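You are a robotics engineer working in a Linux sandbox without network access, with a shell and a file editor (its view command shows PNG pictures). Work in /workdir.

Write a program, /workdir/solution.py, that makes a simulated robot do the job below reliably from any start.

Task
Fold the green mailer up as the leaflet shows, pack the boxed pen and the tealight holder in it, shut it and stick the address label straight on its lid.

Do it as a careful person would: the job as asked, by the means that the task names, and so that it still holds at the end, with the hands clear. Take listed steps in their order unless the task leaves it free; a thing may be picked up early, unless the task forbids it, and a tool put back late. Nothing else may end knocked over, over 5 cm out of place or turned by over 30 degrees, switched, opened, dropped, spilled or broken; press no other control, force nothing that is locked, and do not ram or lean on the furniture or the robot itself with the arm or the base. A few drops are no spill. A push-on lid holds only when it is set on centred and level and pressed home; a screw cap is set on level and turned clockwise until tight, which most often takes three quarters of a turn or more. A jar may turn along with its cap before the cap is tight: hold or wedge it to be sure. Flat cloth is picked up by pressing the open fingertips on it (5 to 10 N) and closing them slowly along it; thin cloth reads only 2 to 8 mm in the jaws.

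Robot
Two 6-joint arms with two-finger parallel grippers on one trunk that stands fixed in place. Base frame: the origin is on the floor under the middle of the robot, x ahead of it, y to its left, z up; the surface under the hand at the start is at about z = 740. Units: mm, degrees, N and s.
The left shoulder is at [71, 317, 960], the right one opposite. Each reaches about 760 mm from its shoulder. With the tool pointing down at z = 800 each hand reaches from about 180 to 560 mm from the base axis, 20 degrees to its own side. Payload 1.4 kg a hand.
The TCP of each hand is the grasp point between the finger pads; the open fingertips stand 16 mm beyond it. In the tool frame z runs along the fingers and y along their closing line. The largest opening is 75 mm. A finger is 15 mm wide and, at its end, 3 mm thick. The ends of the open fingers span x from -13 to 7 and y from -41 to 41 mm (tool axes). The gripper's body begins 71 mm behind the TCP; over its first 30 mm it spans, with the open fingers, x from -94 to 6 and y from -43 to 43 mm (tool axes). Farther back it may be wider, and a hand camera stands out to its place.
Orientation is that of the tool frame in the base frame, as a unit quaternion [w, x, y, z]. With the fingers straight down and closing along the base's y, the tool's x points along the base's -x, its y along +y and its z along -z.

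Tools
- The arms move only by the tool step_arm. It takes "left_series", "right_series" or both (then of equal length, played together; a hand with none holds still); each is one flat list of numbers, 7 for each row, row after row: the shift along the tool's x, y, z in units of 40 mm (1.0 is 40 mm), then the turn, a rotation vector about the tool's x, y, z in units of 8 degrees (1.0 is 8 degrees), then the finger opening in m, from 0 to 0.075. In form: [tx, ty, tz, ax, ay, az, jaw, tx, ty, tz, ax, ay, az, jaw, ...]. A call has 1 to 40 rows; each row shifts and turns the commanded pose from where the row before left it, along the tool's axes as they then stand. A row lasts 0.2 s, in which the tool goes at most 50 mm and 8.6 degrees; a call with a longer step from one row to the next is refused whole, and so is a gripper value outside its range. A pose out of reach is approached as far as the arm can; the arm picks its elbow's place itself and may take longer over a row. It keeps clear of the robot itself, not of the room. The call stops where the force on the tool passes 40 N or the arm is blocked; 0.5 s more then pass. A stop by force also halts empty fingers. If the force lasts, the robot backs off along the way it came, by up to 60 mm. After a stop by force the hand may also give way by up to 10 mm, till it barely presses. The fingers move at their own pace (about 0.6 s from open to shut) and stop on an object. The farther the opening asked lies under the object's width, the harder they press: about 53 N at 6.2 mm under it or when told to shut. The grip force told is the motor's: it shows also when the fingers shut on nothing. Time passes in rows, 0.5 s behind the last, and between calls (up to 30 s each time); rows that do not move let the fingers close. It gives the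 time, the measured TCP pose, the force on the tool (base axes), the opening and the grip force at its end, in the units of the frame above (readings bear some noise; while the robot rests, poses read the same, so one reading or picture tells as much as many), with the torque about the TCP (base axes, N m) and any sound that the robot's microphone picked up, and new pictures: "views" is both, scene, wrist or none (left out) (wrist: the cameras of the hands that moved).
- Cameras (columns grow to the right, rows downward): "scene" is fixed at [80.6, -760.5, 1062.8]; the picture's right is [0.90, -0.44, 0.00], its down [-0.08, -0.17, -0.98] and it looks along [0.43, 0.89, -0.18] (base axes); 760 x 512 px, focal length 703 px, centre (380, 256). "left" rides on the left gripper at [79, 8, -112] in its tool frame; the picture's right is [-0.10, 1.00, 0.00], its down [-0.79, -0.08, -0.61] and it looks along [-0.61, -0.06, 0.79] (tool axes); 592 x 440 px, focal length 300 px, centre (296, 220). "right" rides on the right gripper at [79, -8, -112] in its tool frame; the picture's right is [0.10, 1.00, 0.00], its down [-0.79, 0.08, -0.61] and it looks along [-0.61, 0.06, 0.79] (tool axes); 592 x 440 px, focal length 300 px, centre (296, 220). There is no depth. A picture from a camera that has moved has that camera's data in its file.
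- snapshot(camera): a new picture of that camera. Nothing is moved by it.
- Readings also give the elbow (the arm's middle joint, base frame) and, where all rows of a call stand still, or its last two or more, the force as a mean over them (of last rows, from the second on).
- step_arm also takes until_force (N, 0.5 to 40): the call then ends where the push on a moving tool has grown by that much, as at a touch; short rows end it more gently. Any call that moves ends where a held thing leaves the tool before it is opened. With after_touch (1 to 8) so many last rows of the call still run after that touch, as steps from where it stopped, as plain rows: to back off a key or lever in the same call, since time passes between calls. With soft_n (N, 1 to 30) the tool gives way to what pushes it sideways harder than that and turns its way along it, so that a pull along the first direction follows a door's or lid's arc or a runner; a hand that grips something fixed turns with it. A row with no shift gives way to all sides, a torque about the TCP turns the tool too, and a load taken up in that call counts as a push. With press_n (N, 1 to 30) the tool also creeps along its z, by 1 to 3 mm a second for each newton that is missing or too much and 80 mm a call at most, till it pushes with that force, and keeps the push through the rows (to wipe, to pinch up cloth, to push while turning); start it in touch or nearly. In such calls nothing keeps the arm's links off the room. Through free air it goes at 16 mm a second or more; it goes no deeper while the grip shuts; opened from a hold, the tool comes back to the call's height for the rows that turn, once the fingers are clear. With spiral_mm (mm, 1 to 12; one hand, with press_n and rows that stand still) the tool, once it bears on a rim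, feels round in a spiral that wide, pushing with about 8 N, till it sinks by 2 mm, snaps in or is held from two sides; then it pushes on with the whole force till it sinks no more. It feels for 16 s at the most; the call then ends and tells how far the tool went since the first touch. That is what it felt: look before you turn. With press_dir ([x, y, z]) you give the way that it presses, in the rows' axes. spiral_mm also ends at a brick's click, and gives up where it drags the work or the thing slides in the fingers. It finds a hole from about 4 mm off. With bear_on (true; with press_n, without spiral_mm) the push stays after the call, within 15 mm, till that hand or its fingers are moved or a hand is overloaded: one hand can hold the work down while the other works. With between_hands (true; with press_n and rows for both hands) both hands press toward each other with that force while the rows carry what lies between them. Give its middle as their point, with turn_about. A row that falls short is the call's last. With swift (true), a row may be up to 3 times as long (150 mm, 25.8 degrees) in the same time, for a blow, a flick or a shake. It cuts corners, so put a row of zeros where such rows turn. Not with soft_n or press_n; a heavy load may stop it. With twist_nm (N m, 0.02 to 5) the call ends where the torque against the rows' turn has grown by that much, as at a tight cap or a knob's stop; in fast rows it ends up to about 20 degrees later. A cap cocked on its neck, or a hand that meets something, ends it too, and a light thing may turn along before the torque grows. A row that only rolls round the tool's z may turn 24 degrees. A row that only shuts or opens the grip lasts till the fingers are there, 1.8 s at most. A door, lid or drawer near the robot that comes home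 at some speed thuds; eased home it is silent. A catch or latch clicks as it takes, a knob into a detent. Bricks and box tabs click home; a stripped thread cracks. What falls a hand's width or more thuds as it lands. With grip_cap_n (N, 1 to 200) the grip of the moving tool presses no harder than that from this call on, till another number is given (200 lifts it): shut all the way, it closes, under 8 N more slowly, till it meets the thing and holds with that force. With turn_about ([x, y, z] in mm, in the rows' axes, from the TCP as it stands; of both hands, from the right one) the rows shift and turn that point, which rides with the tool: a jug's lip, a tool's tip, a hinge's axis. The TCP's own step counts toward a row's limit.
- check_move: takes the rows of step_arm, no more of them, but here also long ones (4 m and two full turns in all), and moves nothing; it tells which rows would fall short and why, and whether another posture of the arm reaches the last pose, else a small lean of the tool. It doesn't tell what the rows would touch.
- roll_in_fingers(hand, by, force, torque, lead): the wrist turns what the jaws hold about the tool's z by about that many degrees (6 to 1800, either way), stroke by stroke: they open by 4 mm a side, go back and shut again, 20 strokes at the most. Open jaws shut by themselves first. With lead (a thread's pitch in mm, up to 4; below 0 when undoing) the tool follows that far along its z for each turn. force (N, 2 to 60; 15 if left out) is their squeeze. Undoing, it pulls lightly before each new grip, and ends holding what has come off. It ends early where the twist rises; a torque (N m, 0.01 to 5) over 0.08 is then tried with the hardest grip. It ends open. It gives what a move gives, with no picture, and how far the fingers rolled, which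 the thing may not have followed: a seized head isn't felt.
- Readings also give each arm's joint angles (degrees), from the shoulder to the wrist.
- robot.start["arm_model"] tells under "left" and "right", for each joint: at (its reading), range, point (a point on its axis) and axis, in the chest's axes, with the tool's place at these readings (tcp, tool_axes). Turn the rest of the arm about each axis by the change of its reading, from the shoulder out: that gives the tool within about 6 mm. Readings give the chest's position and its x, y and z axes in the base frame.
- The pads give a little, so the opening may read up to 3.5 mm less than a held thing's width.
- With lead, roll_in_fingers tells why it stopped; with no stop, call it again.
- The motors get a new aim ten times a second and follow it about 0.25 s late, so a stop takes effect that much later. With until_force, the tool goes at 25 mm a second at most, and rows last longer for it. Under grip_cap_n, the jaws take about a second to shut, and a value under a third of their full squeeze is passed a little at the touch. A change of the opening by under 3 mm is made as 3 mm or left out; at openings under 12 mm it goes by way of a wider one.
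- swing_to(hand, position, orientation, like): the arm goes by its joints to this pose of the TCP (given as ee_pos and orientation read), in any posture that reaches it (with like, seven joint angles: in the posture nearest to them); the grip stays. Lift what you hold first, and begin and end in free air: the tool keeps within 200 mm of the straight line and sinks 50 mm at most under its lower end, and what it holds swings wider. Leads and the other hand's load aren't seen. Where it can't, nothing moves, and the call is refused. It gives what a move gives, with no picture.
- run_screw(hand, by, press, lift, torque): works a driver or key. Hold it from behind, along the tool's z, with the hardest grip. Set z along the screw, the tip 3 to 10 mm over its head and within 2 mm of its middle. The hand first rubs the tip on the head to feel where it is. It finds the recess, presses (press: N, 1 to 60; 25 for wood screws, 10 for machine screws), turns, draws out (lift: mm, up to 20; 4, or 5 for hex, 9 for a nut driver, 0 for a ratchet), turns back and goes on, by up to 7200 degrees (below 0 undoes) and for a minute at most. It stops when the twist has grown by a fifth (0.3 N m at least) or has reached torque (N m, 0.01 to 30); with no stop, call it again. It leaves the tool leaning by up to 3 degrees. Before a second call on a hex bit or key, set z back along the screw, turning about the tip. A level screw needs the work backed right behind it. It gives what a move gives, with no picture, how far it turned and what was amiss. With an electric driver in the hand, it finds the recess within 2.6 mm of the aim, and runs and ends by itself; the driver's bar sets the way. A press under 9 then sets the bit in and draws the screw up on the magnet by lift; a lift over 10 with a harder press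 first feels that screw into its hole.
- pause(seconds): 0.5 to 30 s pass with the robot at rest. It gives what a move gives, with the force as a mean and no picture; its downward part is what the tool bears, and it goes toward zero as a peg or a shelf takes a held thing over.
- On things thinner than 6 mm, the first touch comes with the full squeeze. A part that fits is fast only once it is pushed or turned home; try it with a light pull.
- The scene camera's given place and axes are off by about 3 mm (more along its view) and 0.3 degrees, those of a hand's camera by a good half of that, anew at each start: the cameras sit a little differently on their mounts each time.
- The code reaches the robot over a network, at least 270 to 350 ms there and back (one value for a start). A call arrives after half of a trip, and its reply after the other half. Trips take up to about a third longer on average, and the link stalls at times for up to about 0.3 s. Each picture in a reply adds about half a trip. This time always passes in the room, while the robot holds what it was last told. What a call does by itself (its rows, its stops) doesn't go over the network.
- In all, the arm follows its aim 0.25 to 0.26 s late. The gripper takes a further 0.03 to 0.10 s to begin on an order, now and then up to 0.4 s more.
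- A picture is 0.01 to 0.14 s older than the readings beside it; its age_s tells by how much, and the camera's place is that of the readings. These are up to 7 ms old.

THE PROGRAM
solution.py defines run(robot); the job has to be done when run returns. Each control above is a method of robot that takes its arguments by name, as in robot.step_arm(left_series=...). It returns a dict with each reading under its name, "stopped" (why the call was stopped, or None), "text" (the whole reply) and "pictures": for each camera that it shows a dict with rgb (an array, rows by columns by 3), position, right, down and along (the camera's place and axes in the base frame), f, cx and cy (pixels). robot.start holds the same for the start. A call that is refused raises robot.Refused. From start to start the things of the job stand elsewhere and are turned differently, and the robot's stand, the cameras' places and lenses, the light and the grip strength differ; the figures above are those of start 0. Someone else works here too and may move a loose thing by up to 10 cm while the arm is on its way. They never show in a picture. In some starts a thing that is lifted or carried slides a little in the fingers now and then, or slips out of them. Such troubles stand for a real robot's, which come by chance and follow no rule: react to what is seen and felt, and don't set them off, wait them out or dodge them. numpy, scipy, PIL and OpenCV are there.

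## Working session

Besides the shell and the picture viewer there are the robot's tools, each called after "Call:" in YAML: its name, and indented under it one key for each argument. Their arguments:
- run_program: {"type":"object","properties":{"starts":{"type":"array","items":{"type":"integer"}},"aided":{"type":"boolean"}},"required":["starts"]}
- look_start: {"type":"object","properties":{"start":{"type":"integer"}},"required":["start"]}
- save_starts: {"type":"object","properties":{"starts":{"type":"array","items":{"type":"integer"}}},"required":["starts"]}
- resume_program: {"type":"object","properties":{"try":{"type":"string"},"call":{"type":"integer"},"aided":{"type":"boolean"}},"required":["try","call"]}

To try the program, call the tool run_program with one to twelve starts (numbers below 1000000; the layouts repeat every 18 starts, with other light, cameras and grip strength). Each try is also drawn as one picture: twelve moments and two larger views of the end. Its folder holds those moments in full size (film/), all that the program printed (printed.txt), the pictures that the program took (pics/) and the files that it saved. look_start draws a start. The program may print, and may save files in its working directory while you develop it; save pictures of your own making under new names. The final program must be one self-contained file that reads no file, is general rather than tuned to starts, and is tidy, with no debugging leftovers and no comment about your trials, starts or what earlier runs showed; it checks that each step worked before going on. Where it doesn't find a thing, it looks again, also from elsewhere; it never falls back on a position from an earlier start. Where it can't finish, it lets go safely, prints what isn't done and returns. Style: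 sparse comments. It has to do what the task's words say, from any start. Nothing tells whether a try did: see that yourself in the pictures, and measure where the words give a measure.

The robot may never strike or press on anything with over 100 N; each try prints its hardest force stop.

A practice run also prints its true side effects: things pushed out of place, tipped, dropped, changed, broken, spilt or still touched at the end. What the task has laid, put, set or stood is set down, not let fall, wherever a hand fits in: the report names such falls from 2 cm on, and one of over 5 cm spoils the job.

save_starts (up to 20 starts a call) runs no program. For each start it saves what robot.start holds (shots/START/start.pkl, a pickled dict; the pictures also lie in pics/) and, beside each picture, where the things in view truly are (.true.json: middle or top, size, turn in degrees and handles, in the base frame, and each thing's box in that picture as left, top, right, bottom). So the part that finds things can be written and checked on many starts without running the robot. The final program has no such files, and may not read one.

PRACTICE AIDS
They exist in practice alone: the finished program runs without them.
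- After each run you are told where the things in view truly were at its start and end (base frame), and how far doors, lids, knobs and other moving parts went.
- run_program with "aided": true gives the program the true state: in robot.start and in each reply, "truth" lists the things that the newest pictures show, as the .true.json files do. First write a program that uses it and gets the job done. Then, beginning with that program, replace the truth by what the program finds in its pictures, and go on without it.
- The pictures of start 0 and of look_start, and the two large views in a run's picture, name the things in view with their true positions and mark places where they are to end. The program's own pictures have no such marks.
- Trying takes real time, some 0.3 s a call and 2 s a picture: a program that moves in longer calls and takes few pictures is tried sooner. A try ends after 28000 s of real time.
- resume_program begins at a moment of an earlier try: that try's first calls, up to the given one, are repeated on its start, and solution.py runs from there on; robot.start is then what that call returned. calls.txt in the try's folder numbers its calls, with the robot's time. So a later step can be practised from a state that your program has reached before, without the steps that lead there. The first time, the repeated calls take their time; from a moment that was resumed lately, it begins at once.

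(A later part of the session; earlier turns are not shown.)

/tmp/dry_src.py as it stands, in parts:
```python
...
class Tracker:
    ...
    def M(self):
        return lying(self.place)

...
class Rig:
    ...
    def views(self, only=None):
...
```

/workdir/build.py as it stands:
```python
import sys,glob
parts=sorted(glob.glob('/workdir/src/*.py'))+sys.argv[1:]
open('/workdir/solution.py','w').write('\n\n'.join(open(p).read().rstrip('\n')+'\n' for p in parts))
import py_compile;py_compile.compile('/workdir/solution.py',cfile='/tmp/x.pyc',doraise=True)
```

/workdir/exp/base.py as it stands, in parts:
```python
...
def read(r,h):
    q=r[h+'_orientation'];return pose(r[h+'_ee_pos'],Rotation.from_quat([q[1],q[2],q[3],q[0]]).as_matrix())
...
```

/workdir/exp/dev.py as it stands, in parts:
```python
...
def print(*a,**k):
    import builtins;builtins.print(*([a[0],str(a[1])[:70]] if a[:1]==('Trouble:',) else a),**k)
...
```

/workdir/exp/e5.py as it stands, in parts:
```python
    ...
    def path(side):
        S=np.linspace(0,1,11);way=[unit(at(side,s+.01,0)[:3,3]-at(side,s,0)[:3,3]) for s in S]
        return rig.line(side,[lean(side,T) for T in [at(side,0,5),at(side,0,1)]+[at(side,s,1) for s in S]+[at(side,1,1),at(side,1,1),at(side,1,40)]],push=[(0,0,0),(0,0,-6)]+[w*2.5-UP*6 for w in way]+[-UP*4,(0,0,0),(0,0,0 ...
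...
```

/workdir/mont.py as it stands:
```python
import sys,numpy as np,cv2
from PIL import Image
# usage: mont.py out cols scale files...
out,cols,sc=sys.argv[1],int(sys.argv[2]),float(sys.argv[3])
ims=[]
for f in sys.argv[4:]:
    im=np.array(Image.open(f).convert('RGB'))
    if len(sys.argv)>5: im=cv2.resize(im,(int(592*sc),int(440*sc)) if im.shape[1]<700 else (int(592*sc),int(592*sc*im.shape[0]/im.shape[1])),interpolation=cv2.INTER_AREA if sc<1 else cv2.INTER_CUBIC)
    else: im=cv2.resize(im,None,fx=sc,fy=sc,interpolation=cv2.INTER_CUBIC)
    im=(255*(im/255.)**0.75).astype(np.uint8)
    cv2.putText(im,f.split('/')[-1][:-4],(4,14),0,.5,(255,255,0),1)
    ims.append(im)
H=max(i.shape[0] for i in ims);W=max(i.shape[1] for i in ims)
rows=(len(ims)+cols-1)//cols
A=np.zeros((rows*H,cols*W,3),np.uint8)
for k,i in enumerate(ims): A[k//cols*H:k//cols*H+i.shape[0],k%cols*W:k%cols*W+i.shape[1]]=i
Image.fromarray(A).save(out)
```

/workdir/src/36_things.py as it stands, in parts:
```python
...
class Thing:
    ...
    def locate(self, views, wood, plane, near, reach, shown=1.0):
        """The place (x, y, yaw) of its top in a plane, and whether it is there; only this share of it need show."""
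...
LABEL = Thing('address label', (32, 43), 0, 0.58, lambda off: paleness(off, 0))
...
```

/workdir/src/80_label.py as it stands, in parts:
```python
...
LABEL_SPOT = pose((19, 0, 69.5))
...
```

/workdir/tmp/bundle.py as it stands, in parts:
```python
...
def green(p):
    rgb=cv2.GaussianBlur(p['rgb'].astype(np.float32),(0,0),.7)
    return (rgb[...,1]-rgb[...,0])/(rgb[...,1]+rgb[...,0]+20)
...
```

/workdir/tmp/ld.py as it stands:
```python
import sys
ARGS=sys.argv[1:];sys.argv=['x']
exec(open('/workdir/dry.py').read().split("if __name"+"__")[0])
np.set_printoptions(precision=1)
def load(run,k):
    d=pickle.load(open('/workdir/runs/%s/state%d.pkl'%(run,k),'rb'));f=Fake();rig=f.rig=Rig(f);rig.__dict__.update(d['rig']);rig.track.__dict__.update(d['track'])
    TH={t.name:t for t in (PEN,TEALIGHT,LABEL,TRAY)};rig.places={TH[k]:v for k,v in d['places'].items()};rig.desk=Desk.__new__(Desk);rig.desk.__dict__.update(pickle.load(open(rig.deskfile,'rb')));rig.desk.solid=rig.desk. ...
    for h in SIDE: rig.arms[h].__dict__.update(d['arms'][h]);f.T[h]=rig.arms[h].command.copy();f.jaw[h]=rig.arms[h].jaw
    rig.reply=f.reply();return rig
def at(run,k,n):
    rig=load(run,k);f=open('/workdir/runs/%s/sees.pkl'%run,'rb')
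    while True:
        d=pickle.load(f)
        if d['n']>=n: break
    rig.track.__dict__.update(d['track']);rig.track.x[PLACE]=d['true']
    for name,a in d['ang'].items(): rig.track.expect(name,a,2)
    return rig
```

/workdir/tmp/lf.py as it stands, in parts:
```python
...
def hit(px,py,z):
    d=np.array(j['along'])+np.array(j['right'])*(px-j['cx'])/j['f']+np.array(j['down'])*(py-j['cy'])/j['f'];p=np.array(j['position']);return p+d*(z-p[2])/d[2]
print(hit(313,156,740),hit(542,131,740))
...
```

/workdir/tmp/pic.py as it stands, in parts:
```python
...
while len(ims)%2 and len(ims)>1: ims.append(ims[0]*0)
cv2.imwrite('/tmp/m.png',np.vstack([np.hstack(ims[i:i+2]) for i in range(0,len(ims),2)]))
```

View /workdir/runs/111_start307/film.png

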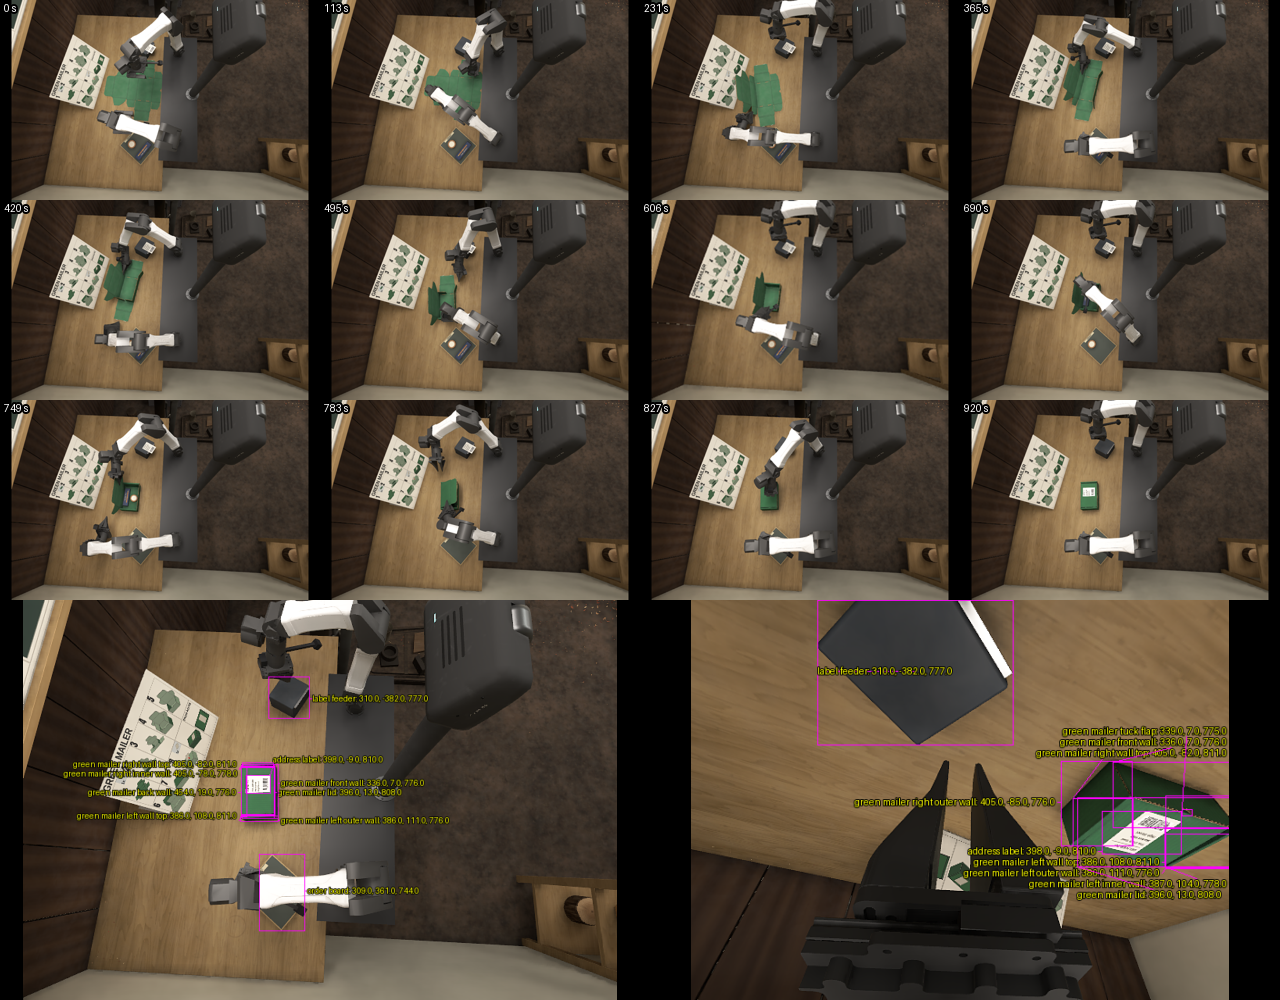

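```bash
cd /workdir && cat > tmp/contents.py <<'E'
import sys,glob,json,cv2,numpy as np
tiles=[]
for d in sorted(glob.glob('/workdir/runs/%s_start*'%sys.argv[1])):
    F=sorted(glob.glob(d+'/pics/*_left.png'));N=int(F[-1].split('/')[-1].split('_')[0]);best=None
    for f in F:
        n=int(f.split('/')[-1].split('_')[0]);j=json.load(open(f[:-3]+'json'))
        if not N-125<n<N-35 or j['position'][1]>230: continue
        im=cv2.imread(f);b,g,r=np.moveaxis(im.astype(float)+1,-1,0);green=(g>1.25*r)&(g>1.1*b)
        if green.mean()<.05: continue
        hull=np.zeros(green.shape,np.uint8);k,lab,st,_=cv2.connectedComponentsWithStats(np.uint8(green));cv2.fillConvexPoly(hull,cv2.convexHull(cv2.findNonZero(np.uint8(lab==1+st[1:,4].argmax()))),1)
        white=(b>.75*r)&(r>120)&(hull>0)&~green;k,lab,st,_=cv2.connectedComponentsWithStats(cv2.morphologyEx(np.uint8(white),cv2.MORPH_OPEN,np.ones((11,11))))
        pen=((b>1.2*r)&(b>1.12*g)&(hull>0)).sum()
        if k>1 and pen>300 and st[1:,4].max()>350: best=f
    a=cv2.imread(best or F[-1]);e=cv2.imread(F[-1]);t=np.hstack([cv2.resize(x,(266,198),interpolation=cv2.INTER_AREA) for x in (a,e)]);cv2.putText(t,d[-3:]+' '+(best or F[-1]).split('/')[-1][:3],(4,16),0,.55,(0,255,255),2);tiles.append(t)
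while len(tiles)%3: tiles.append(tiles[0]*0)
cv2.imwrite('/tmp/m.png',np.vstack([np.hstack(tiles[i:i+3]) for i in range(0,len(tiles),3)]))
E
rm -f /tmp/m.png; python3 tmp/contents.py 111
```

```text
(no output)
```

View /tmp/m.png

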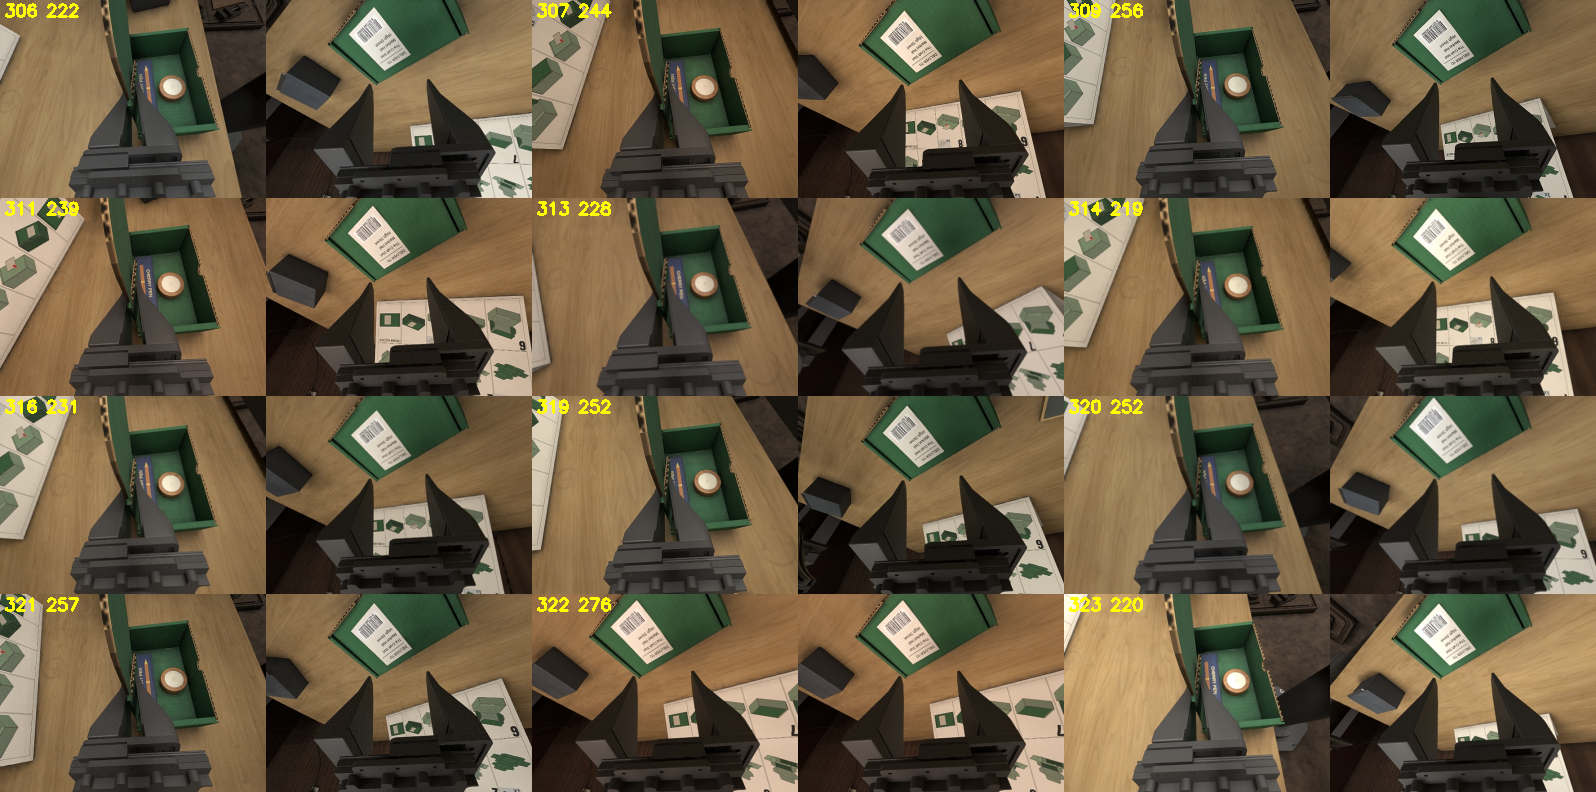

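```bash
cd /workdir && rm -f /tmp/m.png; python3 mont.py /tmp/m.png 4 0.5 $(ls runs/111_start322/pics/2[01][0-9]_left.png runs/111_start322/pics/22[0-9]_left.png | tail -4); python3 build.py exp/dev.py; cat > tmp/askew.py <<'E'
exec(open('/workdir/tmp/ld.py').read())
import glob,os,re
for d in sorted(glob.glob('/workdir/runs/10[356]_start*')):
    if not os.path.exists(d+'/state9.pkl'): continue
    run=os.path.basename(d);rig=load(run,9);f=open(d+'/sees.pkl','rb');S=[]
    while True:
        try: S.append(pickle.load(f))
        except EOFError: break
    s=S[-1];r=s['reply'];r['pictures']={c:{**p,'rgb':cv2.imdecode(p['rgb'],1)} for c,p in r['pictures'].items()};rig.reply=r
    if 'left' not in r['pictures']: continue
    place,found=LABEL.locate(rig.views('left'),rig.desk.wood,rig.track.M@LABEL_SPOT,(0,0),50)
    st=pickle.load(open(d+'/state9.pkl','rb'))['things'];true=st['address label']['yaw']-st['green mailer']['yaw']
    print(run,found,place[:2],'seen %.1f true %.1f'%((place[2]+90)%180-90,true),'boxerr %.1f'%(rig.track.place[2]-st['green mailer']['yaw']),[l for l in open(d+'/trace.txt') if 'grasp' in l][-1].split(']')[1])
E
python3 tmp/askew.py; sed -n 1,45p src/36_things.py
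```

```text
103_start126 True [0. 0.] seen 0.0 true -3.0 boxerr 0.3  [ 20.2 -35.2  44.5
103_start127 True [0. 0.] seen 0.0 true 3.0 boxerr 0.1  [ 23.6 -43.9 114.5
103_start131 True [0. 0.] seen 0.0 true -2.0 boxerr 0.3  [ 22.3 -26.7  36. 
103_start133 True [0. 0.] seen 0.0 true -3.0 boxerr -0.2  [ 17.1 -34.6  52. 
103_start134 True [0. 0.] seen 0.0 true 4.0 boxerr 1.0  [ 29.4 -31.8 109. 
103_start136 True [0. 0.] seen 0.0 true 3.0 boxerr -0.1  [ 27.5 -39.3 121.5
103_start137 True [0. 0.] seen 0.0 true 2.0 boxerr -0.4  [ 17.6 -39.3  99. 
103_start138 True [0. 0.] seen 0.0 true 3.0 boxerr 0.1  [ 11.2 -36.3  84. 
103_start139 True [0. 0.] seen 0.0 true 3.0 boxerr 0.5  [ 12.7 -42.2  91. 
103_start140 True [0. 0.] seen 0.0 true 0.0 boxerr -0.5  [ 29.4 -24.4  18. 
103_start141 True [0. 0.] seen 0.0 true 3.0 boxerr -0.5  [ 15.9 -40.   93.5
105_start198 True [0. 0.] seen 0.0 true -3.0 boxerr 0.6  [ 17.7 -35.1  46.5
105_start199 True [0. 0.] seen 0.0 true 2.0 boxerr 0.0  [ 25.5 -39.2 105. 
105_start200 True [0. 0.] seen 0.0 true -2.0 boxerr 0.9  [ 22.4 -31.   44.5
105_start201 True [0. 0.] seen 0.0 true -2.0 boxerr -0.0  [ 20.1 -37.6  58. 
105_start202 True [0. 0.] seen 0.0 true -3.0 boxerr -0.2  [ 19.4 -35.8  47.5
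105_start203 True [0. 0.] seen 0.0 true -1.0 boxerr 0.6  [ 20.4 -35.7  38. 
105_start204 True [0. 0.] seen 0.0 true 2.0 boxerr 0.3  [ 27.7 -27.9  18.5
105_start205 True [0. 0.] seen 0.0 true 4.0 boxerr 0.7  [ 13.4 -34.5  70.5
105_start206 True [0. 0.] seen 0.0 true 3.0 boxerr 0.3  [ 26.  -34.5 101. 
105_start208 True [0. 0.] seen 0.0 true 3.0 boxerr 0.4  [ 28.  -37.6 118.5
105_start213 True [0. 0.] seen 0.0 true 2.0 boxerr 0.3  [ 19.2 -37.1  86. 
105_start214 True [0. 0.] seen 0.0 true -2.0 boxerr -0.1  [ 17.  -29.2  50. 
106_start207 True [0. 0.] seen 0.0 true 0.0 boxerr -0.3  [ 19.9 -34.9  36. 
106_start209 True [0. 0.] seen 0.0 true -1.0 boxerr -0.5  [ 14.9 -40.3  92. 
106_start210 True [0. 0.] seen 0.0 true -1.0 boxerr -0.6  [ 13.2 -38.1  79. 
106_start211 True [0. 0.] seen 0.0 true 0.0 boxerr 0.3  [ 16.1 -41.9  94.5
106_start212 True [0. 0.] seen 0.0 true 0.0 boxerr -0.2  [ 27.6 -34.5  17.5
106_start215 True [0. 0.] seen 0.0 true 4.0 boxerr -0.2  [ 13.2 -32.7  53. 
106_start224 True [0. 0.] seen 0.0 true 0.0 boxerr 0.4  [ 29.4 -32.6 106.5
106_start229 True [0. 0.] seen 0.0 true 0.0 boxerr 0.2  [ 12.5 -35.9  86. 
106_start230 True [0. 0.] seen 0.0 true 1.0 boxerr -0.4  [ 30.9 -34.1  18. 
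106_start232 True [0. 0.] seen 0.0 true 6.0 boxerr -0.2  [ 13.2 -32.3  49.5
106_start233 True [0. 0.] seen 0.0 true 0.0 boxerr 0.5  [ 21.5 -32.8  44. 
# ---------------------------------------------------------------- the things on the desk

TRAY_TOP, FEEDER_TOP = 9.0, 75.0


def level(height):
    return pose(UP * (DESK + height))


def soft(x):
    return np.clip(x, 0, 1)


def paleness(off, light):
    """Grey, and not much darker than this."""
    red, yellow, green = np.moveaxis(off, -1, 0)
    return soft((green - yellow - light) / 0.3) * soft((-0.04 - red) / 0.06) * soft((red + 0.45) / 0.1)


def plan_view(views, images, P):
    """The images' mean at a square grid of points; steep views count most."""
    total, count = 3e-5, 1e-4
    for view, image in zip(views, images):
        px, ray = view.pixel(P), view.T[:3, 3] - P
        weight = (ray[:, 2] ** 2 / (ray * ray).sum(1)) ** 3 * sample(view.clear, px)
        total, count = total + weight * sample(image, px), count + weight
    return np.float32(total / count).reshape(int(len(P) ** 0.5), -1)


class Thing:
    """Known by the colour of its top against a band round it; half is half its length and width, or its radius."""

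    def __init__(self, name, half, height, least, likeness):
        self.name, self.half, self.height, self.least, self.likeness = name, vec(*half), height, least, likeness
        self.round = len(half) == 1

    def template(self, yaw, step):
        count = int((np.linalg.norm(self.half) + 10) / step)
        P = grid(*[step * np.arange(-count, count + 1)] * 2) @ rz(yaw)[:2, :2]
        beyond = np.linalg.norm(P, axis=1) - self.half if self.round else (np.abs(P) - self.half).max(1)
        inside = soft(0.5 - beyond / 3)
        band, rim = soft(0.5 - (beyond - 8) / 3) - inside, inside * soft(0.5 + (beyond + 8) / 3)
        return np.float32((inside / inside.sum() + rim / rim.sum()) / 2 - band / band.sum()).reshape(2 * count + 1, -1)

    def locate(self, views, wood, plane, near, reach, shown=1.0):
```

View /tmp/m.png

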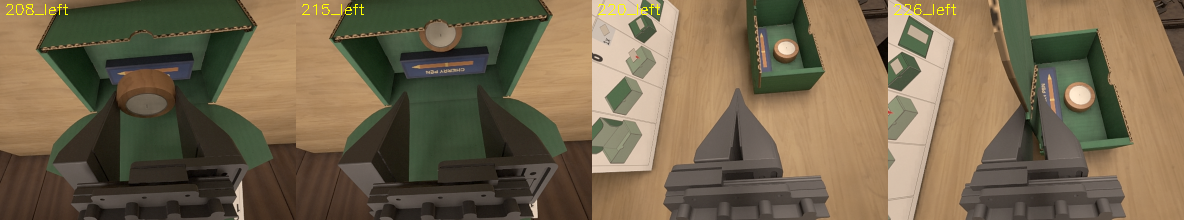

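```bash
cd /workdir && cp old/solution_run111.py solution.py && python3 build.py && cmp solution.py old/solution_run111.py && echo same && wc solution.py
```

```text
same
  2519  14761 115125 solution.py
```

Call:
run_program:
  starts: [308,310,312,315,317,318,416,418,420,423,425,426]
  aided: false

```text
start 308: the program ran to its end; ended at 949 s after 296 calls; force stops 0; side effects: none; picture: runs/112_start308/film.png
truly, at the start (base frame, mm): green mailer middle [485.0, 122.0, 741.0], turned -62.0 degrees; boxed pen middle [605.0, 439.0, 758.0], turned -80.0 degrees; green mailer inside top [489.0, 123.0, 743.0], turned -62.0 degrees; tealight holder middle [518.0, 407.0, 759.0], turned -82.0 degrees; address label middle [456.0, -284.0, 815.0], turned -97.0 degrees; green mailer front wall middle [403.0, 77.0, 741.0], turned to 0.0 degrees (shut 90.0, open 0.0); green mailer right front ear middle [462.0, -29.0, 741.0], turned to -0.0 degrees (shut 90.0, open 0.0); green mailer left front ear middle [347.0, 185.0, 741.0], turned to -0.0 degrees (shut 90.0, open 0.0); green mailer right outer wall middle [548.0, 4.0, 741.0], turned to -0.0 degrees (shut 90.0, open 0.0); green mailer left outer wall middle [422.0, 239.0, 741.0], turned to -0.0 degrees (shut 90.0, open 0.0); green mailer right wall top middle [566.0, -29.0, 741.0], turned to 0.0 degrees (shut 90.0, open 0.0); green mailer left inner wall middle [387.0, 305.0, 741.0], turned to 0.0 degrees (shut 90.0, open 0.0); green mailer left wall top middle [404.0, 272.0, 741.0], turned to 0.0 degrees (shut 90.0, open 0.0); green mailer right inner wall middle [584.0, -62.0, 741.0], turned to 0.0 degrees (shut 90.0, open 0.0); label feeder middle [496.0, -289.0, 777.0], turned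 -97.0 degrees; green mailer back wall middle [568.0, 166.0, 741.0], turned to -0.0 degrees (shut 90.0, open 0.0)
truly, at the end (base frame, mm): green mailer middle [420.0, 35.0, 741.0], turned -84.0 degrees; address label middle [420.0, 17.0, 810.0], turned -83.0 degrees; green mailer left wall top middle [409.0, 130.0, 811.0], turned to 79.2 degrees (shut 90.0, open 0.0); label feeder middle [496.0, -288.0, 777.0], turned -97.0 degrees; green mailer left outer wall middle [409.0, 133.0, 776.0], turned to 89.7 degrees (shut 90.0, open 0.0); green mailer left inner wall middle [410.0, 126.0, 778.0], turned to 100.1 degrees (shut 90.0, open 0.0); green mailer left lid wing middle [412.0, 116.0, 783.0], turned to 103.1 degrees (shut 90.0, open 0.0); order board middle [555.0, 432.0, 744.0], turned -82.0 degrees; green mailer right wall top middle [431.0, -59.0, 811.0], turned to 81.0 degrees (shut 90.0, open 0.0); green mailer right front ear middle [398.0, -63.0, 775.0], turned to 89.5 degrees (shut 90.0, open 0.0); green mailer lid middle [420.0, 35.0, 808.0], turned to 91.3 degrees (shut 90.0, open 0.0); green mailer right outer wall middle [431.0, -63.0, 776.0], turned to 89.7 degrees (shut 90.0, open 0.0); green mailer front wall middle [361.0, 28.0, 776.0], turned to 89.3 degrees (shut 90.0, open 0.0); green mailer tuck flap middle [364.0, 29.0, 775.0], turned to 88.4 degrees (shut 90.0, open 0.0); green mailer right inner wall middle [430.0, -56.0, 778.0], turned to 98.3 degrees (shut 90.0, open 0.0); green mailer back wall middle [478.0, 42.0, 776.0], turned to 91.0 degrees (shut 90.0, open 0.0)
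truly, parts that move: green mailer front wall turns from 90 (shut) to 0 (open) degrees: 0 at the start, -0.1 to 158.5 on the way, 89.3 at the end; green mailer right front ear turns from 90 (shut) to 0 (open) degrees: -0 at the start, -58.6 to 172 on the way, 89.5 at the end; green mailer left front ear turns from 90 (shut) to 0 (open) degrees: -0 at the start, -58.7 to 172 on the way, 89.5 at the end; green mailer right outer wall turns from 90 (shut) to 0 (open) degrees: -0 at the start, -0 to 90.4 on the way, 89.7 at the end; green mailer left outer wall turns from 90 (shut) to 0 (open) degrees: -0 at the start, -0.1 to 90.4 on the way, 89.7 at the end; green mailer right wall top turns from 90 (shut) to 0 (open) degrees: 0 at the start, 0 to 99.1 on the way, 81 at the end; green mailer left inner wall turns from 90 (shut) to 0 (open) degrees: 0 at the start, 0 to 111.5 on the way, 100.1 at the end; green mailer left wall top turns from 90 (shut) to 0 (open) degrees: 0 at the start, 0 to 98.8 on the way, 79.2 at the end
The mailer is packed, shut and labelled.

start 310: the program ran to its end; ended at 845 s after 266 calls; force stops 0; side effects: none; picture: runs/112_start310/film.png
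truly, at the start (base frame, mm): green mailer middle [321.0, 66.0, 741.0], turned -67.0 degrees; boxed pen middle [326.0, 496.0, 758.0], turned -36.0 degrees; green mailer inside top [325.0, 67.0, 743.0], turned -67.0 degrees; tealight holder middle [287.0, 413.0, 759.0], turned -38.0 degrees; address label middle [301.0, -356.0, 815.0], turned -84.0 degrees; green mailer front wall middle [235.0, 30.0, 741.0], turned to 0.0 degrees (shut 90.0, open 0.0); green mailer right front ear middle [283.0, -82.0, 741.0], turned to -0.0 degrees (shut 90.0, open 0.0); green mailer right outer wall middle [373.0, -57.0, 741.0], turned to -0.0 degrees (shut 90.0, open 0.0); green mailer right wall top middle [387.0, -92.0, 741.0], turned to 0.0 degrees (shut 90.0, open 0.0); green mailer right inner wall middle [402.0, -126.0, 741.0], turned to 0.0 degrees (shut 90.0, open 0.0); green mailer back wall middle [408.0, 102.0, 741.0], turned to -0.0 degrees (shut 90.0, open 0.0); green mailer left inner wall middle [241.0, 258.0, 741.0], turned to 0.0 degrees (shut 90.0, open 0.0); green mailer left front ear middle [190.0, 142.0, 741.0], turned to -0.0 degrees (shut 90.0, open 0.0); green mailer right back ear middle [453.0, -11.0, 741.0], turned to 0.0 degrees (shut 90.0, open 0.0); green mailer left wall top middle [255.0, 223.0, 741.0], turned to 0.0 degrees (shut 90.0, open 0.0); green mailer left back ear middle [360.0, 213.0, 741.0], turned to 0.0 degrees (shut 90.0, open 0.0)
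truly, at the end (base frame, mm): green mailer middle [423.0, 45.0, 741.0], turned -82.0 degrees; address label middle [423.0, 23.0, 810.0], turned -82.0 degrees; label feeder middle [341.0, -352.0, 777.0], turned -84.0 degrees; order board middle [296.0, 457.0, 744.0], turned -38.0 degrees; green mailer left wall top middle [410.0, 139.0, 811.0], turned to 80.8 degrees (shut 90.0, open 0.0); green mailer left outer wall middle [409.0, 143.0, 776.0], turned to 89.7 degrees (shut 90.0, open 0.0); green mailer left inner wall middle [410.0, 136.0, 778.0], turned to 98.6 degrees (shut 90.0, open 0.0); green mailer left lid wing middle [413.0, 126.0, 783.0], turned to 103.1 degrees (shut 90.0, open 0.0); green mailer right wall top middle [436.0, -49.0, 811.0], turned to 82.0 degrees (shut 90.0, open 0.0); green mailer right front ear middle [403.0, -54.0, 775.0], turned to 89.5 degrees (shut 90.0, open 0.0); green mailer lid middle [423.0, 45.0, 808.0], turned to 91.2 degrees (shut 90.0, open 0.0); green mailer front wall middle [364.0, 37.0, 776.0], turned to 89.3 degrees (shut 90.0, open 0.0); green mailer tuck flap middle [367.0, 37.0, 775.0], turned to 88.4 degrees (shut 90.0, open 0.0); green mailer right outer wall middle [436.0, -53.0, 776.0], turned to 89.7 degrees (shut 90.0, open 0.0); green mailer right inner wall middle [435.0, -46.0, 777.0], turned to 97.3 degrees (shut 90.0, open 0.0); green mailer back wall middle [481.0, 53.0, 776.0], turned to 91.1 degrees (shut 90.0, open 0.0)
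truly, parts that move: green mailer front wall turns from 90 (shut) to 0 (open) degrees: 0 at the start, 0 to 152.5 on the way, 89.3 at the end; green mailer right front ear turns from 90 (shut) to 0 (open) degrees: -0 at the start, -39.4 to 168.7 on the way, 89.5 at the end; green mailer right outer wall turns from 90 (shut) to 0 (open) degrees: -0 at the start, -0.4 to 90.4 on the way, 89.7 at the end; green mailer right wall top turns from 90 (shut) to 0 (open) degrees: 0 at the start, -0.1 to 99.4 on the way, 82 at the end; green mailer right inner wall turns from 90 (shut) to 0 (open) degrees: 0 at the start, -0.1 to 110.7 on the way, 97.3 at the end; green mailer back wall turns from 90 (shut) to 0 (open) degrees: -0 at the start, -0 to 141 on the way, 91.1 at the end; green mailer left inner wall turns from 90 (shut) to 0 (open) degrees: 0 at the start, 0 to 103.4 on the way, 98.6 at the end; green mailer left front ear turns from 90 (shut) to 0 (open) degrees: -0 at the start, -38.8 to 172 on the way, 89.5 at the end
The mailer is packed, shut and labelled.

start 312: the program ran to its end; ended at 914 s after 285 calls; force stops 0; side effects: none; picture: runs/112_start312/film.png
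truly, at the start (base frame, mm): green mailer middle [393.0, -124.0, 741.0], turned -71.0 degrees; boxed pen middle [396.0, 350.0, 758.0], turned 18.0 degrees; green mailer inside top [397.0, -123.0, 743.0], turned -71.0 degrees; tealight holder middle [439.0, 269.0, 759.0], turned 16.0 degrees; address label middle [424.0, -467.0, 815.0], turned -68.0 degrees; green mailer left inner wall middle [327.0, 73.0, 741.0], turned to 0.0 degrees (shut 90.0, open 0.0); green mailer left wall top middle [339.0, 38.0, 741.0], turned to 0.0 degrees (shut 90.0, open 0.0); green mailer left outer wall middle [351.0, 2.0, 741.0], turned to -0.0 degrees (shut 90.0, open 0.0); green mailer left front ear middle [267.0, -38.0, 741.0], turned to -0.0 degrees (shut 90.0, open 0.0); green mailer left back ear middle [442.0, 20.0, 741.0], turned to 0.0 degrees (shut 90.0, open 0.0); green mailer front wall middle [305.0, -154.0, 741.0], turned to 0.0 degrees (shut 90.0, open 0.0); green mailer right front ear middle [345.0, -268.0, 741.0], turned to -0.0 degrees (shut 90.0, open 0.0); order board middle [409.0, 302.0, 744.0], turned 16.0 degrees; green mailer left lid wing middle [533.0, 42.0, 741.0], turned to 0.0 degrees (shut 90.0, open 0.0); green mailer right outer wall middle [436.0, -250.0, 741.0], turned to -0.0 degrees (shut 90.0, open 0.0); green mailer back wall middle [482.0, -94.0, 741.0], turned to -0.0 degrees (shut 90.0, open 0.0)
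truly, at the end (base frame, mm): green mailer middle [409.0, 14.0, 741.0], turned -89.0 degrees; address label middle [406.0, -8.0, 810.0], turned -89.0 degrees; order board middle [410.0, 302.0, 744.0], turned 16.0 degrees; label feeder middle [461.0, -452.0, 777.0], turned -67.0 degrees; green mailer left wall top middle [406.0, 109.0, 811.0], turned to 81.2 degrees (shut 90.0, open 0.0); green mailer left outer wall middle [406.0, 112.0, 776.0], turned to 89.7 degrees (shut 90.0, open 0.0); green mailer right wall top middle [411.0, -81.0, 811.0], turned to 84.1 degrees (shut 90.0, open 0.0); green mailer left inner wall middle [406.0, 105.0, 778.0], turned to 98.2 degrees (shut 90.0, open 0.0); green mailer left lid wing middle [408.0, 95.0, 783.0], turned to 103.1 degrees (shut 90.0, open 0.0); green mailer right front ear middle [378.0, -82.0, 775.0], turned to 89.5 degrees (shut 90.0, open 0.0); green mailer right outer wall middle [411.0, -85.0, 776.0], turned to 89.6 degrees (shut 90.0, open 0.0); green mailer right inner wall middle [411.0, -78.0, 777.0], turned to 95.3 degrees (shut 90.0, open 0.0); green mailer lid middle [409.0, 14.0, 808.0], turned to 91.3 degrees (shut 90.0, open 0.0); green mailer front wall middle [349.0, 12.0, 776.0], turned to 89.3 degrees (shut 90.0, open 0.0); green mailer tuck flap middle [352.0, 12.0, 775.0], turned to 88.3 degrees (shut 90.0, open 0.0); green mailer back wall middle [467.0, 15.0, 776.0], turned to 91.0 degrees (shut 90.0, open 0.0)
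truly, parts that move: green mailer left inner wall turns from 90 (shut) to 0 (open) degrees: 0 at the start, 0 to 111 on the way, 98.2 at the end; green mailer left wall top turns from 90 (shut) to 0 (open) degrees: 0 at the start, 0 to 99.2 on the way, 81.2 at the end; green mailer left outer wall turns from 90 (shut) to 0 (open) degrees: -0 at the start, -0.7 to 90.4 on the way, 89.7 at the end; green mailer left front ear turns from 90 (shut) to 0 (open) degrees: -0 at the start, -40.4 to 172 on the way, 89.5 at the end; green mailer left back ear turns from 90 (shut) to 0 (open) degrees: 0 at the start, -31.4 to 172 on the way, 89.5 at the end; green mailer front wall turns from 90 (shut) to 0 (open) degrees: 0 at the start, -0.2 to 152.8 on the way, 89.3 at the end; green mailer right front ear turns from 90 (shut) to 0 (open) degrees: -0 at the start, -40.8 to 172 on the way, 89.5 at the end; green mailer left lid wing turns from 90 (shut) to 0 (open) degrees: 0 at the start, 0 to 172 on the way, 103.1 at the end
The mailer is packed, shut and labelled.

start 315: the program ran to its end; ended at 1041 s after 326 calls; force stops 1, the hardest at 40 N; side effects: none; picture: runs/112_start315/film.png
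truly, at the start (base frame, mm): green mailer middle [417.0, -16.0, 741.0], turned -117.0 degrees; boxed pen middle [621.0, 412.0, 758.0], turned -131.0 degrees; green mailer inside top [421.0, -18.0, 743.0], turned -117.0 degrees; tealight holder middle [541.0, 458.0, 759.0], turned -133.0 degrees; address label middle [436.0, -338.0, 815.0], turned -69.0 degrees; green mailer right front ear middle [280.0, -82.0, 741.0], turned to -0.0 degrees (shut 90.0, open 0.0); green mailer right outer wall middle [356.0, -134.0, 741.0], turned to -0.0 degrees (shut 90.0, open 0.0); green mailer right wall top middle [339.0, -168.0, 741.0], turned to 0.0 degrees (shut 90.0, open 0.0); green mailer front wall middle [334.0, 27.0, 741.0], turned to 0.0 degrees (shut 90.0, open 0.0); green mailer right inner wall middle [321.0, -201.0, 741.0], turned to 0.0 degrees (shut 90.0, open 0.0); green mailer right back ear middle [443.0, -166.0, 741.0], turned to 0.0 degrees (shut 90.0, open 0.0); green mailer back wall middle [500.0, -59.0, 741.0], turned to -0.0 degrees (shut 90.0, open 0.0); green mailer left front ear middle [391.0, 134.0, 741.0], turned to -0.0 degrees (shut 90.0, open 0.0); green mailer right lid wing middle [530.0, -202.0, 741.0], turned to 0.0 degrees (shut 90.0, open 0.0); green mailer left outer wall middle [478.0, 102.0, 741.0], turned to -0.0 degrees (shut 90.0, open 0.0); green mailer lid middle [582.0, -102.0, 741.0], turned to -0.0 degrees (shut 90.0, open 0.0)
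truly, at the end (base frame, mm): green mailer middle [414.0, 35.0, 741.0], turned -84.0 degrees; address label middle [408.0, 15.0, 810.0], turned -85.0 degrees; label feeder middle [474.0, -324.0, 777.0], turned -69.0 degrees; green mailer left wall top middle [404.0, 129.0, 811.0], turned to 85.8 degrees (shut 90.0, open 0.0); green mailer left outer wall middle [404.0, 133.0, 776.0], turned to 89.6 degrees (shut 90.0, open 0.0); green mailer left inner wall middle [405.0, 125.0, 777.0], turned to 93.6 degrees (shut 90.0, open 0.0); green mailer left lid wing middle [407.0, 115.0, 783.0], turned to 103.2 degrees (shut 90.0, open 0.0); green mailer right wall top middle [423.0, -60.0, 811.0], turned to 86.3 degrees (shut 90.0, open 0.0); green mailer right front ear middle [390.0, -63.0, 775.0], turned to 89.5 degrees (shut 90.0, open 0.0); green mailer right outer wall middle [423.0, -64.0, 776.0], turned to 89.6 degrees (shut 90.0, open 0.0); green mailer right inner wall middle [423.0, -56.0, 777.0], turned to 93.1 degrees (shut 90.0, open 0.0); green mailer lid middle [414.0, 35.0, 808.0], turned to 91.3 degrees (shut 90.0, open 0.0); green mailer front wall middle [355.0, 29.0, 776.0], turned to 89.3 degrees (shut 90.0, open 0.0); green mailer tuck flap middle [358.0, 29.0, 775.0], turned to 88.4 degrees (shut 90.0, open 0.0); order board middle [584.0, 446.0, 744.0], turned -133.0 degrees; green mailer back wall middle [472.0, 40.0, 776.0], turned to 91.0 degrees (shut 90.0, open 0.0)
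truly, parts that move: green mailer right front ear turns from 90 (shut) to 0 (open) degrees: -0 at the start, -46.8 to 172 on the way, 89.5 at the end; green mailer right outer wall turns from 90 (shut) to 0 (open) degrees: -0 at the start, -0.1 to 90.4 on the way, 89.6 at the end; green mailer right wall top turns from 90 (shut) to 0 (open) degrees: 0 at the start, 0 to 98 on the way, 86.3 at the end; green mailer front wall turns from 90 (shut) to 0 (open) degrees: 0 at the start, -0.1 to 154.9 on the way, 89.3 at the end; green mailer right inner wall turns from 90 (shut) to 0 (open) degrees: 0 at the start, 0 to 110.1 on the way, 93.1 at the end; green mailer right back ear turns from 90 (shut) to 0 (open) degrees: 0 at the start, -36.9 to 172 on the way, 89.5 at the end; green mailer back wall turns from 90 (shut) to 0 (open) degrees: -0 at the start, -0 to 143.6 on the way, 91 at the end; green mailer left front ear turns from 90 (shut) to 0 (open) degrees: -0 at the start, -47.1 to 171.5 on the way, 89.5 at the end
The mailer is packed, shut and labelled.

start 317: the program ran to its end; ended at 893 s after 275 calls; force stops 0; side effects: none; picture: runs/112_start317/film.png
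truly, at the start (base frame, mm): green mailer middle [393.0, -164.0, 741.0], turned -57.0 degrees; boxed pen middle [536.0, 209.0, 758.0], turned -145.0 degrees; green mailer inside top [396.0, -162.0, 743.0], turned -57.0 degrees; tealight holder middle [470.0, 273.0, 759.0], turned -147.0 degrees; address label middle [280.0, -463.0, 815.0], turned -92.0 degrees; green mailer front wall middle [314.0, -215.0, 741.0], turned to 0.0 degrees (shut 90.0, open 0.0); green mailer right front ear middle [381.0, -316.0, 741.0], turned to -0.0 degrees (shut 90.0, open 0.0); green mailer left front ear middle [250.0, -112.0, 741.0], turned to -0.0 degrees (shut 90.0, open 0.0); green mailer right outer wall middle [465.0, -276.0, 741.0], turned to -0.0 degrees (shut 90.0, open 0.0); green mailer left outer wall middle [321.0, -53.0, 741.0], turned to -0.0 degrees (shut 90.0, open 0.0); green mailer back wall middle [472.0, -114.0, 741.0], turned to -0.0 degrees (shut 90.0, open 0.0); green mailer right wall top middle [485.0, -308.0, 741.0], turned to 0.0 degrees (shut 90.0, open 0.0); green mailer left wall top middle [300.0, -21.0, 741.0], turned to 0.0 degrees (shut 90.0, open 0.0); green mailer right back ear middle [536.0, -217.0, 741.0], turned to 0.0 degrees (shut 90.0, open 0.0); green mailer left back ear middle [405.0, -13.0, 741.0], turned to 0.0 degrees (shut 90.0, open 0.0); label feeder middle [320.0, -465.0, 777.0], turned -92.0 degrees
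truly, at the end (base frame, mm): green mailer middle [367.0, -36.0, 741.0], turned -95.0 degrees; address label middle [367.0, -57.0, 810.0], turned -94.0 degrees; label feeder middle [320.0, -465.0, 777.0], turned -92.0 degrees; green mailer right wall top middle [359.0, -131.0, 811.0], turned to 80.6 degrees (shut 90.0, open 0.0); green mailer right front ear middle [326.0, -129.0, 775.0], turned to 89.5 degrees (shut 90.0, open 0.0); green mailer right outer wall middle [359.0, -135.0, 776.0], turned to 89.7 degrees (shut 90.0, open 0.0); green mailer right inner wall middle [359.0, -128.0, 778.0], turned to 98.7 degrees (shut 90.0, open 0.0); green mailer right lid wing middle [361.0, -122.0, 782.0], turned to 92.0 degrees (shut 90.0, open 0.0); order board middle [508.0, 251.0, 744.0], turned -147.0 degrees; green mailer left wall top middle [374.0, 58.0, 811.0], turned to 80.4 degrees (shut 90.0, open 0.0); green mailer left outer wall middle [375.0, 62.0, 776.0], turned to 89.7 degrees (shut 90.0, open 0.0); green mailer left inner wall middle [374.0, 55.0, 778.0], turned to 98.9 degrees (shut 90.0, open 0.0); green mailer lid middle [367.0, -36.0, 808.0], turned to 91.3 degrees (shut 90.0, open 0.0); green mailer left lid wing middle [374.0, 44.0, 783.0], turned to 103.1 degrees (shut 90.0, open 0.0); green mailer front wall middle [307.0, -32.0, 776.0], turned to 89.3 degrees (shut 90.0, open 0.0); green mailer tuck flap middle [310.0, -32.0, 775.0], turned to 88.3 degrees (shut 90.0, open 0.0)
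truly, parts that move: green mailer front wall turns from 90 (shut) to 0 (open) degrees: 0 at the start, 0 to 152.5 on the way, 89.3 at the end; green mailer right front ear turns from 90 (shut) to 0 (open) degrees: -0 at the start, -39.5 to 172 on the way, 89.5 at the end; green mailer left front ear turns from 90 (shut) to 0 (open) degrees: -0 at the start, -39 to 169.8 on the way, 89.5 at the end; green mailer right outer wall turns from 90 (shut) to 0 (open) degrees: -0 at the start, -0.5 to 90.4 on the way, 89.7 at the end; green mailer left outer wall turns from 90 (shut) to 0 (open) degrees: -0 at the start, -0.2 to 90.4 on the way, 89.7 at the end; green mailer back wall turns from 90 (shut) to 0 (open) degrees: -0 at the start, -0 to 143.5 on the way, 91 at the end; green mailer right wall top turns from 90 (shut) to 0 (open) degrees: 0 at the start, 0 to 99.3 on the way, 80.6 at the end; green mailer left wall top turns from 90 (shut) to 0 (open) degrees: 0 at the start, 0 to 99.3 on the way, 80.4 at the end
The mailer is packed, shut and labelled.

start 318: the program ran to its end; ended at 869 s after 275 calls; force stops 0; side effects: none; picture: runs/112_start318/film.png
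truly, at the start (base frame, mm): green mailer middle [382.0, -54.0, 741.0], turned -66.0 degrees; boxed pen middle [489.0, 251.0, 758.0], turned -166.0 degrees; green mailer inside top [386.0, -53.0, 743.0], turned -66.0 degrees; tealight holder middle [451.0, 335.0, 759.0], turned -168.0 degrees; address label middle [368.0, -435.0, 815.0], turned -89.0 degrees; green mailer left inner wall middle [298.0, 136.0, 741.0], turned to 0.0 degrees (shut 90.0, open 0.0); green mailer left wall top middle [313.0, 102.0, 741.0], turned to 0.0 degrees (shut 90.0, open 0.0); green mailer left back ear middle [417.0, 94.0, 741.0], turned to 0.0 degrees (shut 90.0, open 0.0); green mailer front wall middle [296.0, -92.0, 741.0], turned to 0.0 degrees (shut 90.0, open 0.0); green mailer left outer wall middle [328.0, 67.0, 741.0], turned to -0.0 degrees (shut 90.0, open 0.0); green mailer right front ear middle [346.0, -203.0, 741.0], turned to -0.0 degrees (shut 90.0, open 0.0); green mailer left lid wing middle [506.0, 123.0, 741.0], turned to 0.0 degrees (shut 90.0, open 0.0); order board middle [479.0, 300.0, 744.0], turned -168.0 degrees; green mailer right outer wall middle [435.0, -176.0, 741.0], turned to -0.0 degrees (shut 90.0, open 0.0); green mailer left front ear middle [249.0, 20.0, 741.0], turned to -0.0 degrees (shut 90.0, open 0.0); green mailer right wall top middle [451.0, -211.0, 741.0], turned to 0.0 degrees (shut 90.0, open 0.0)
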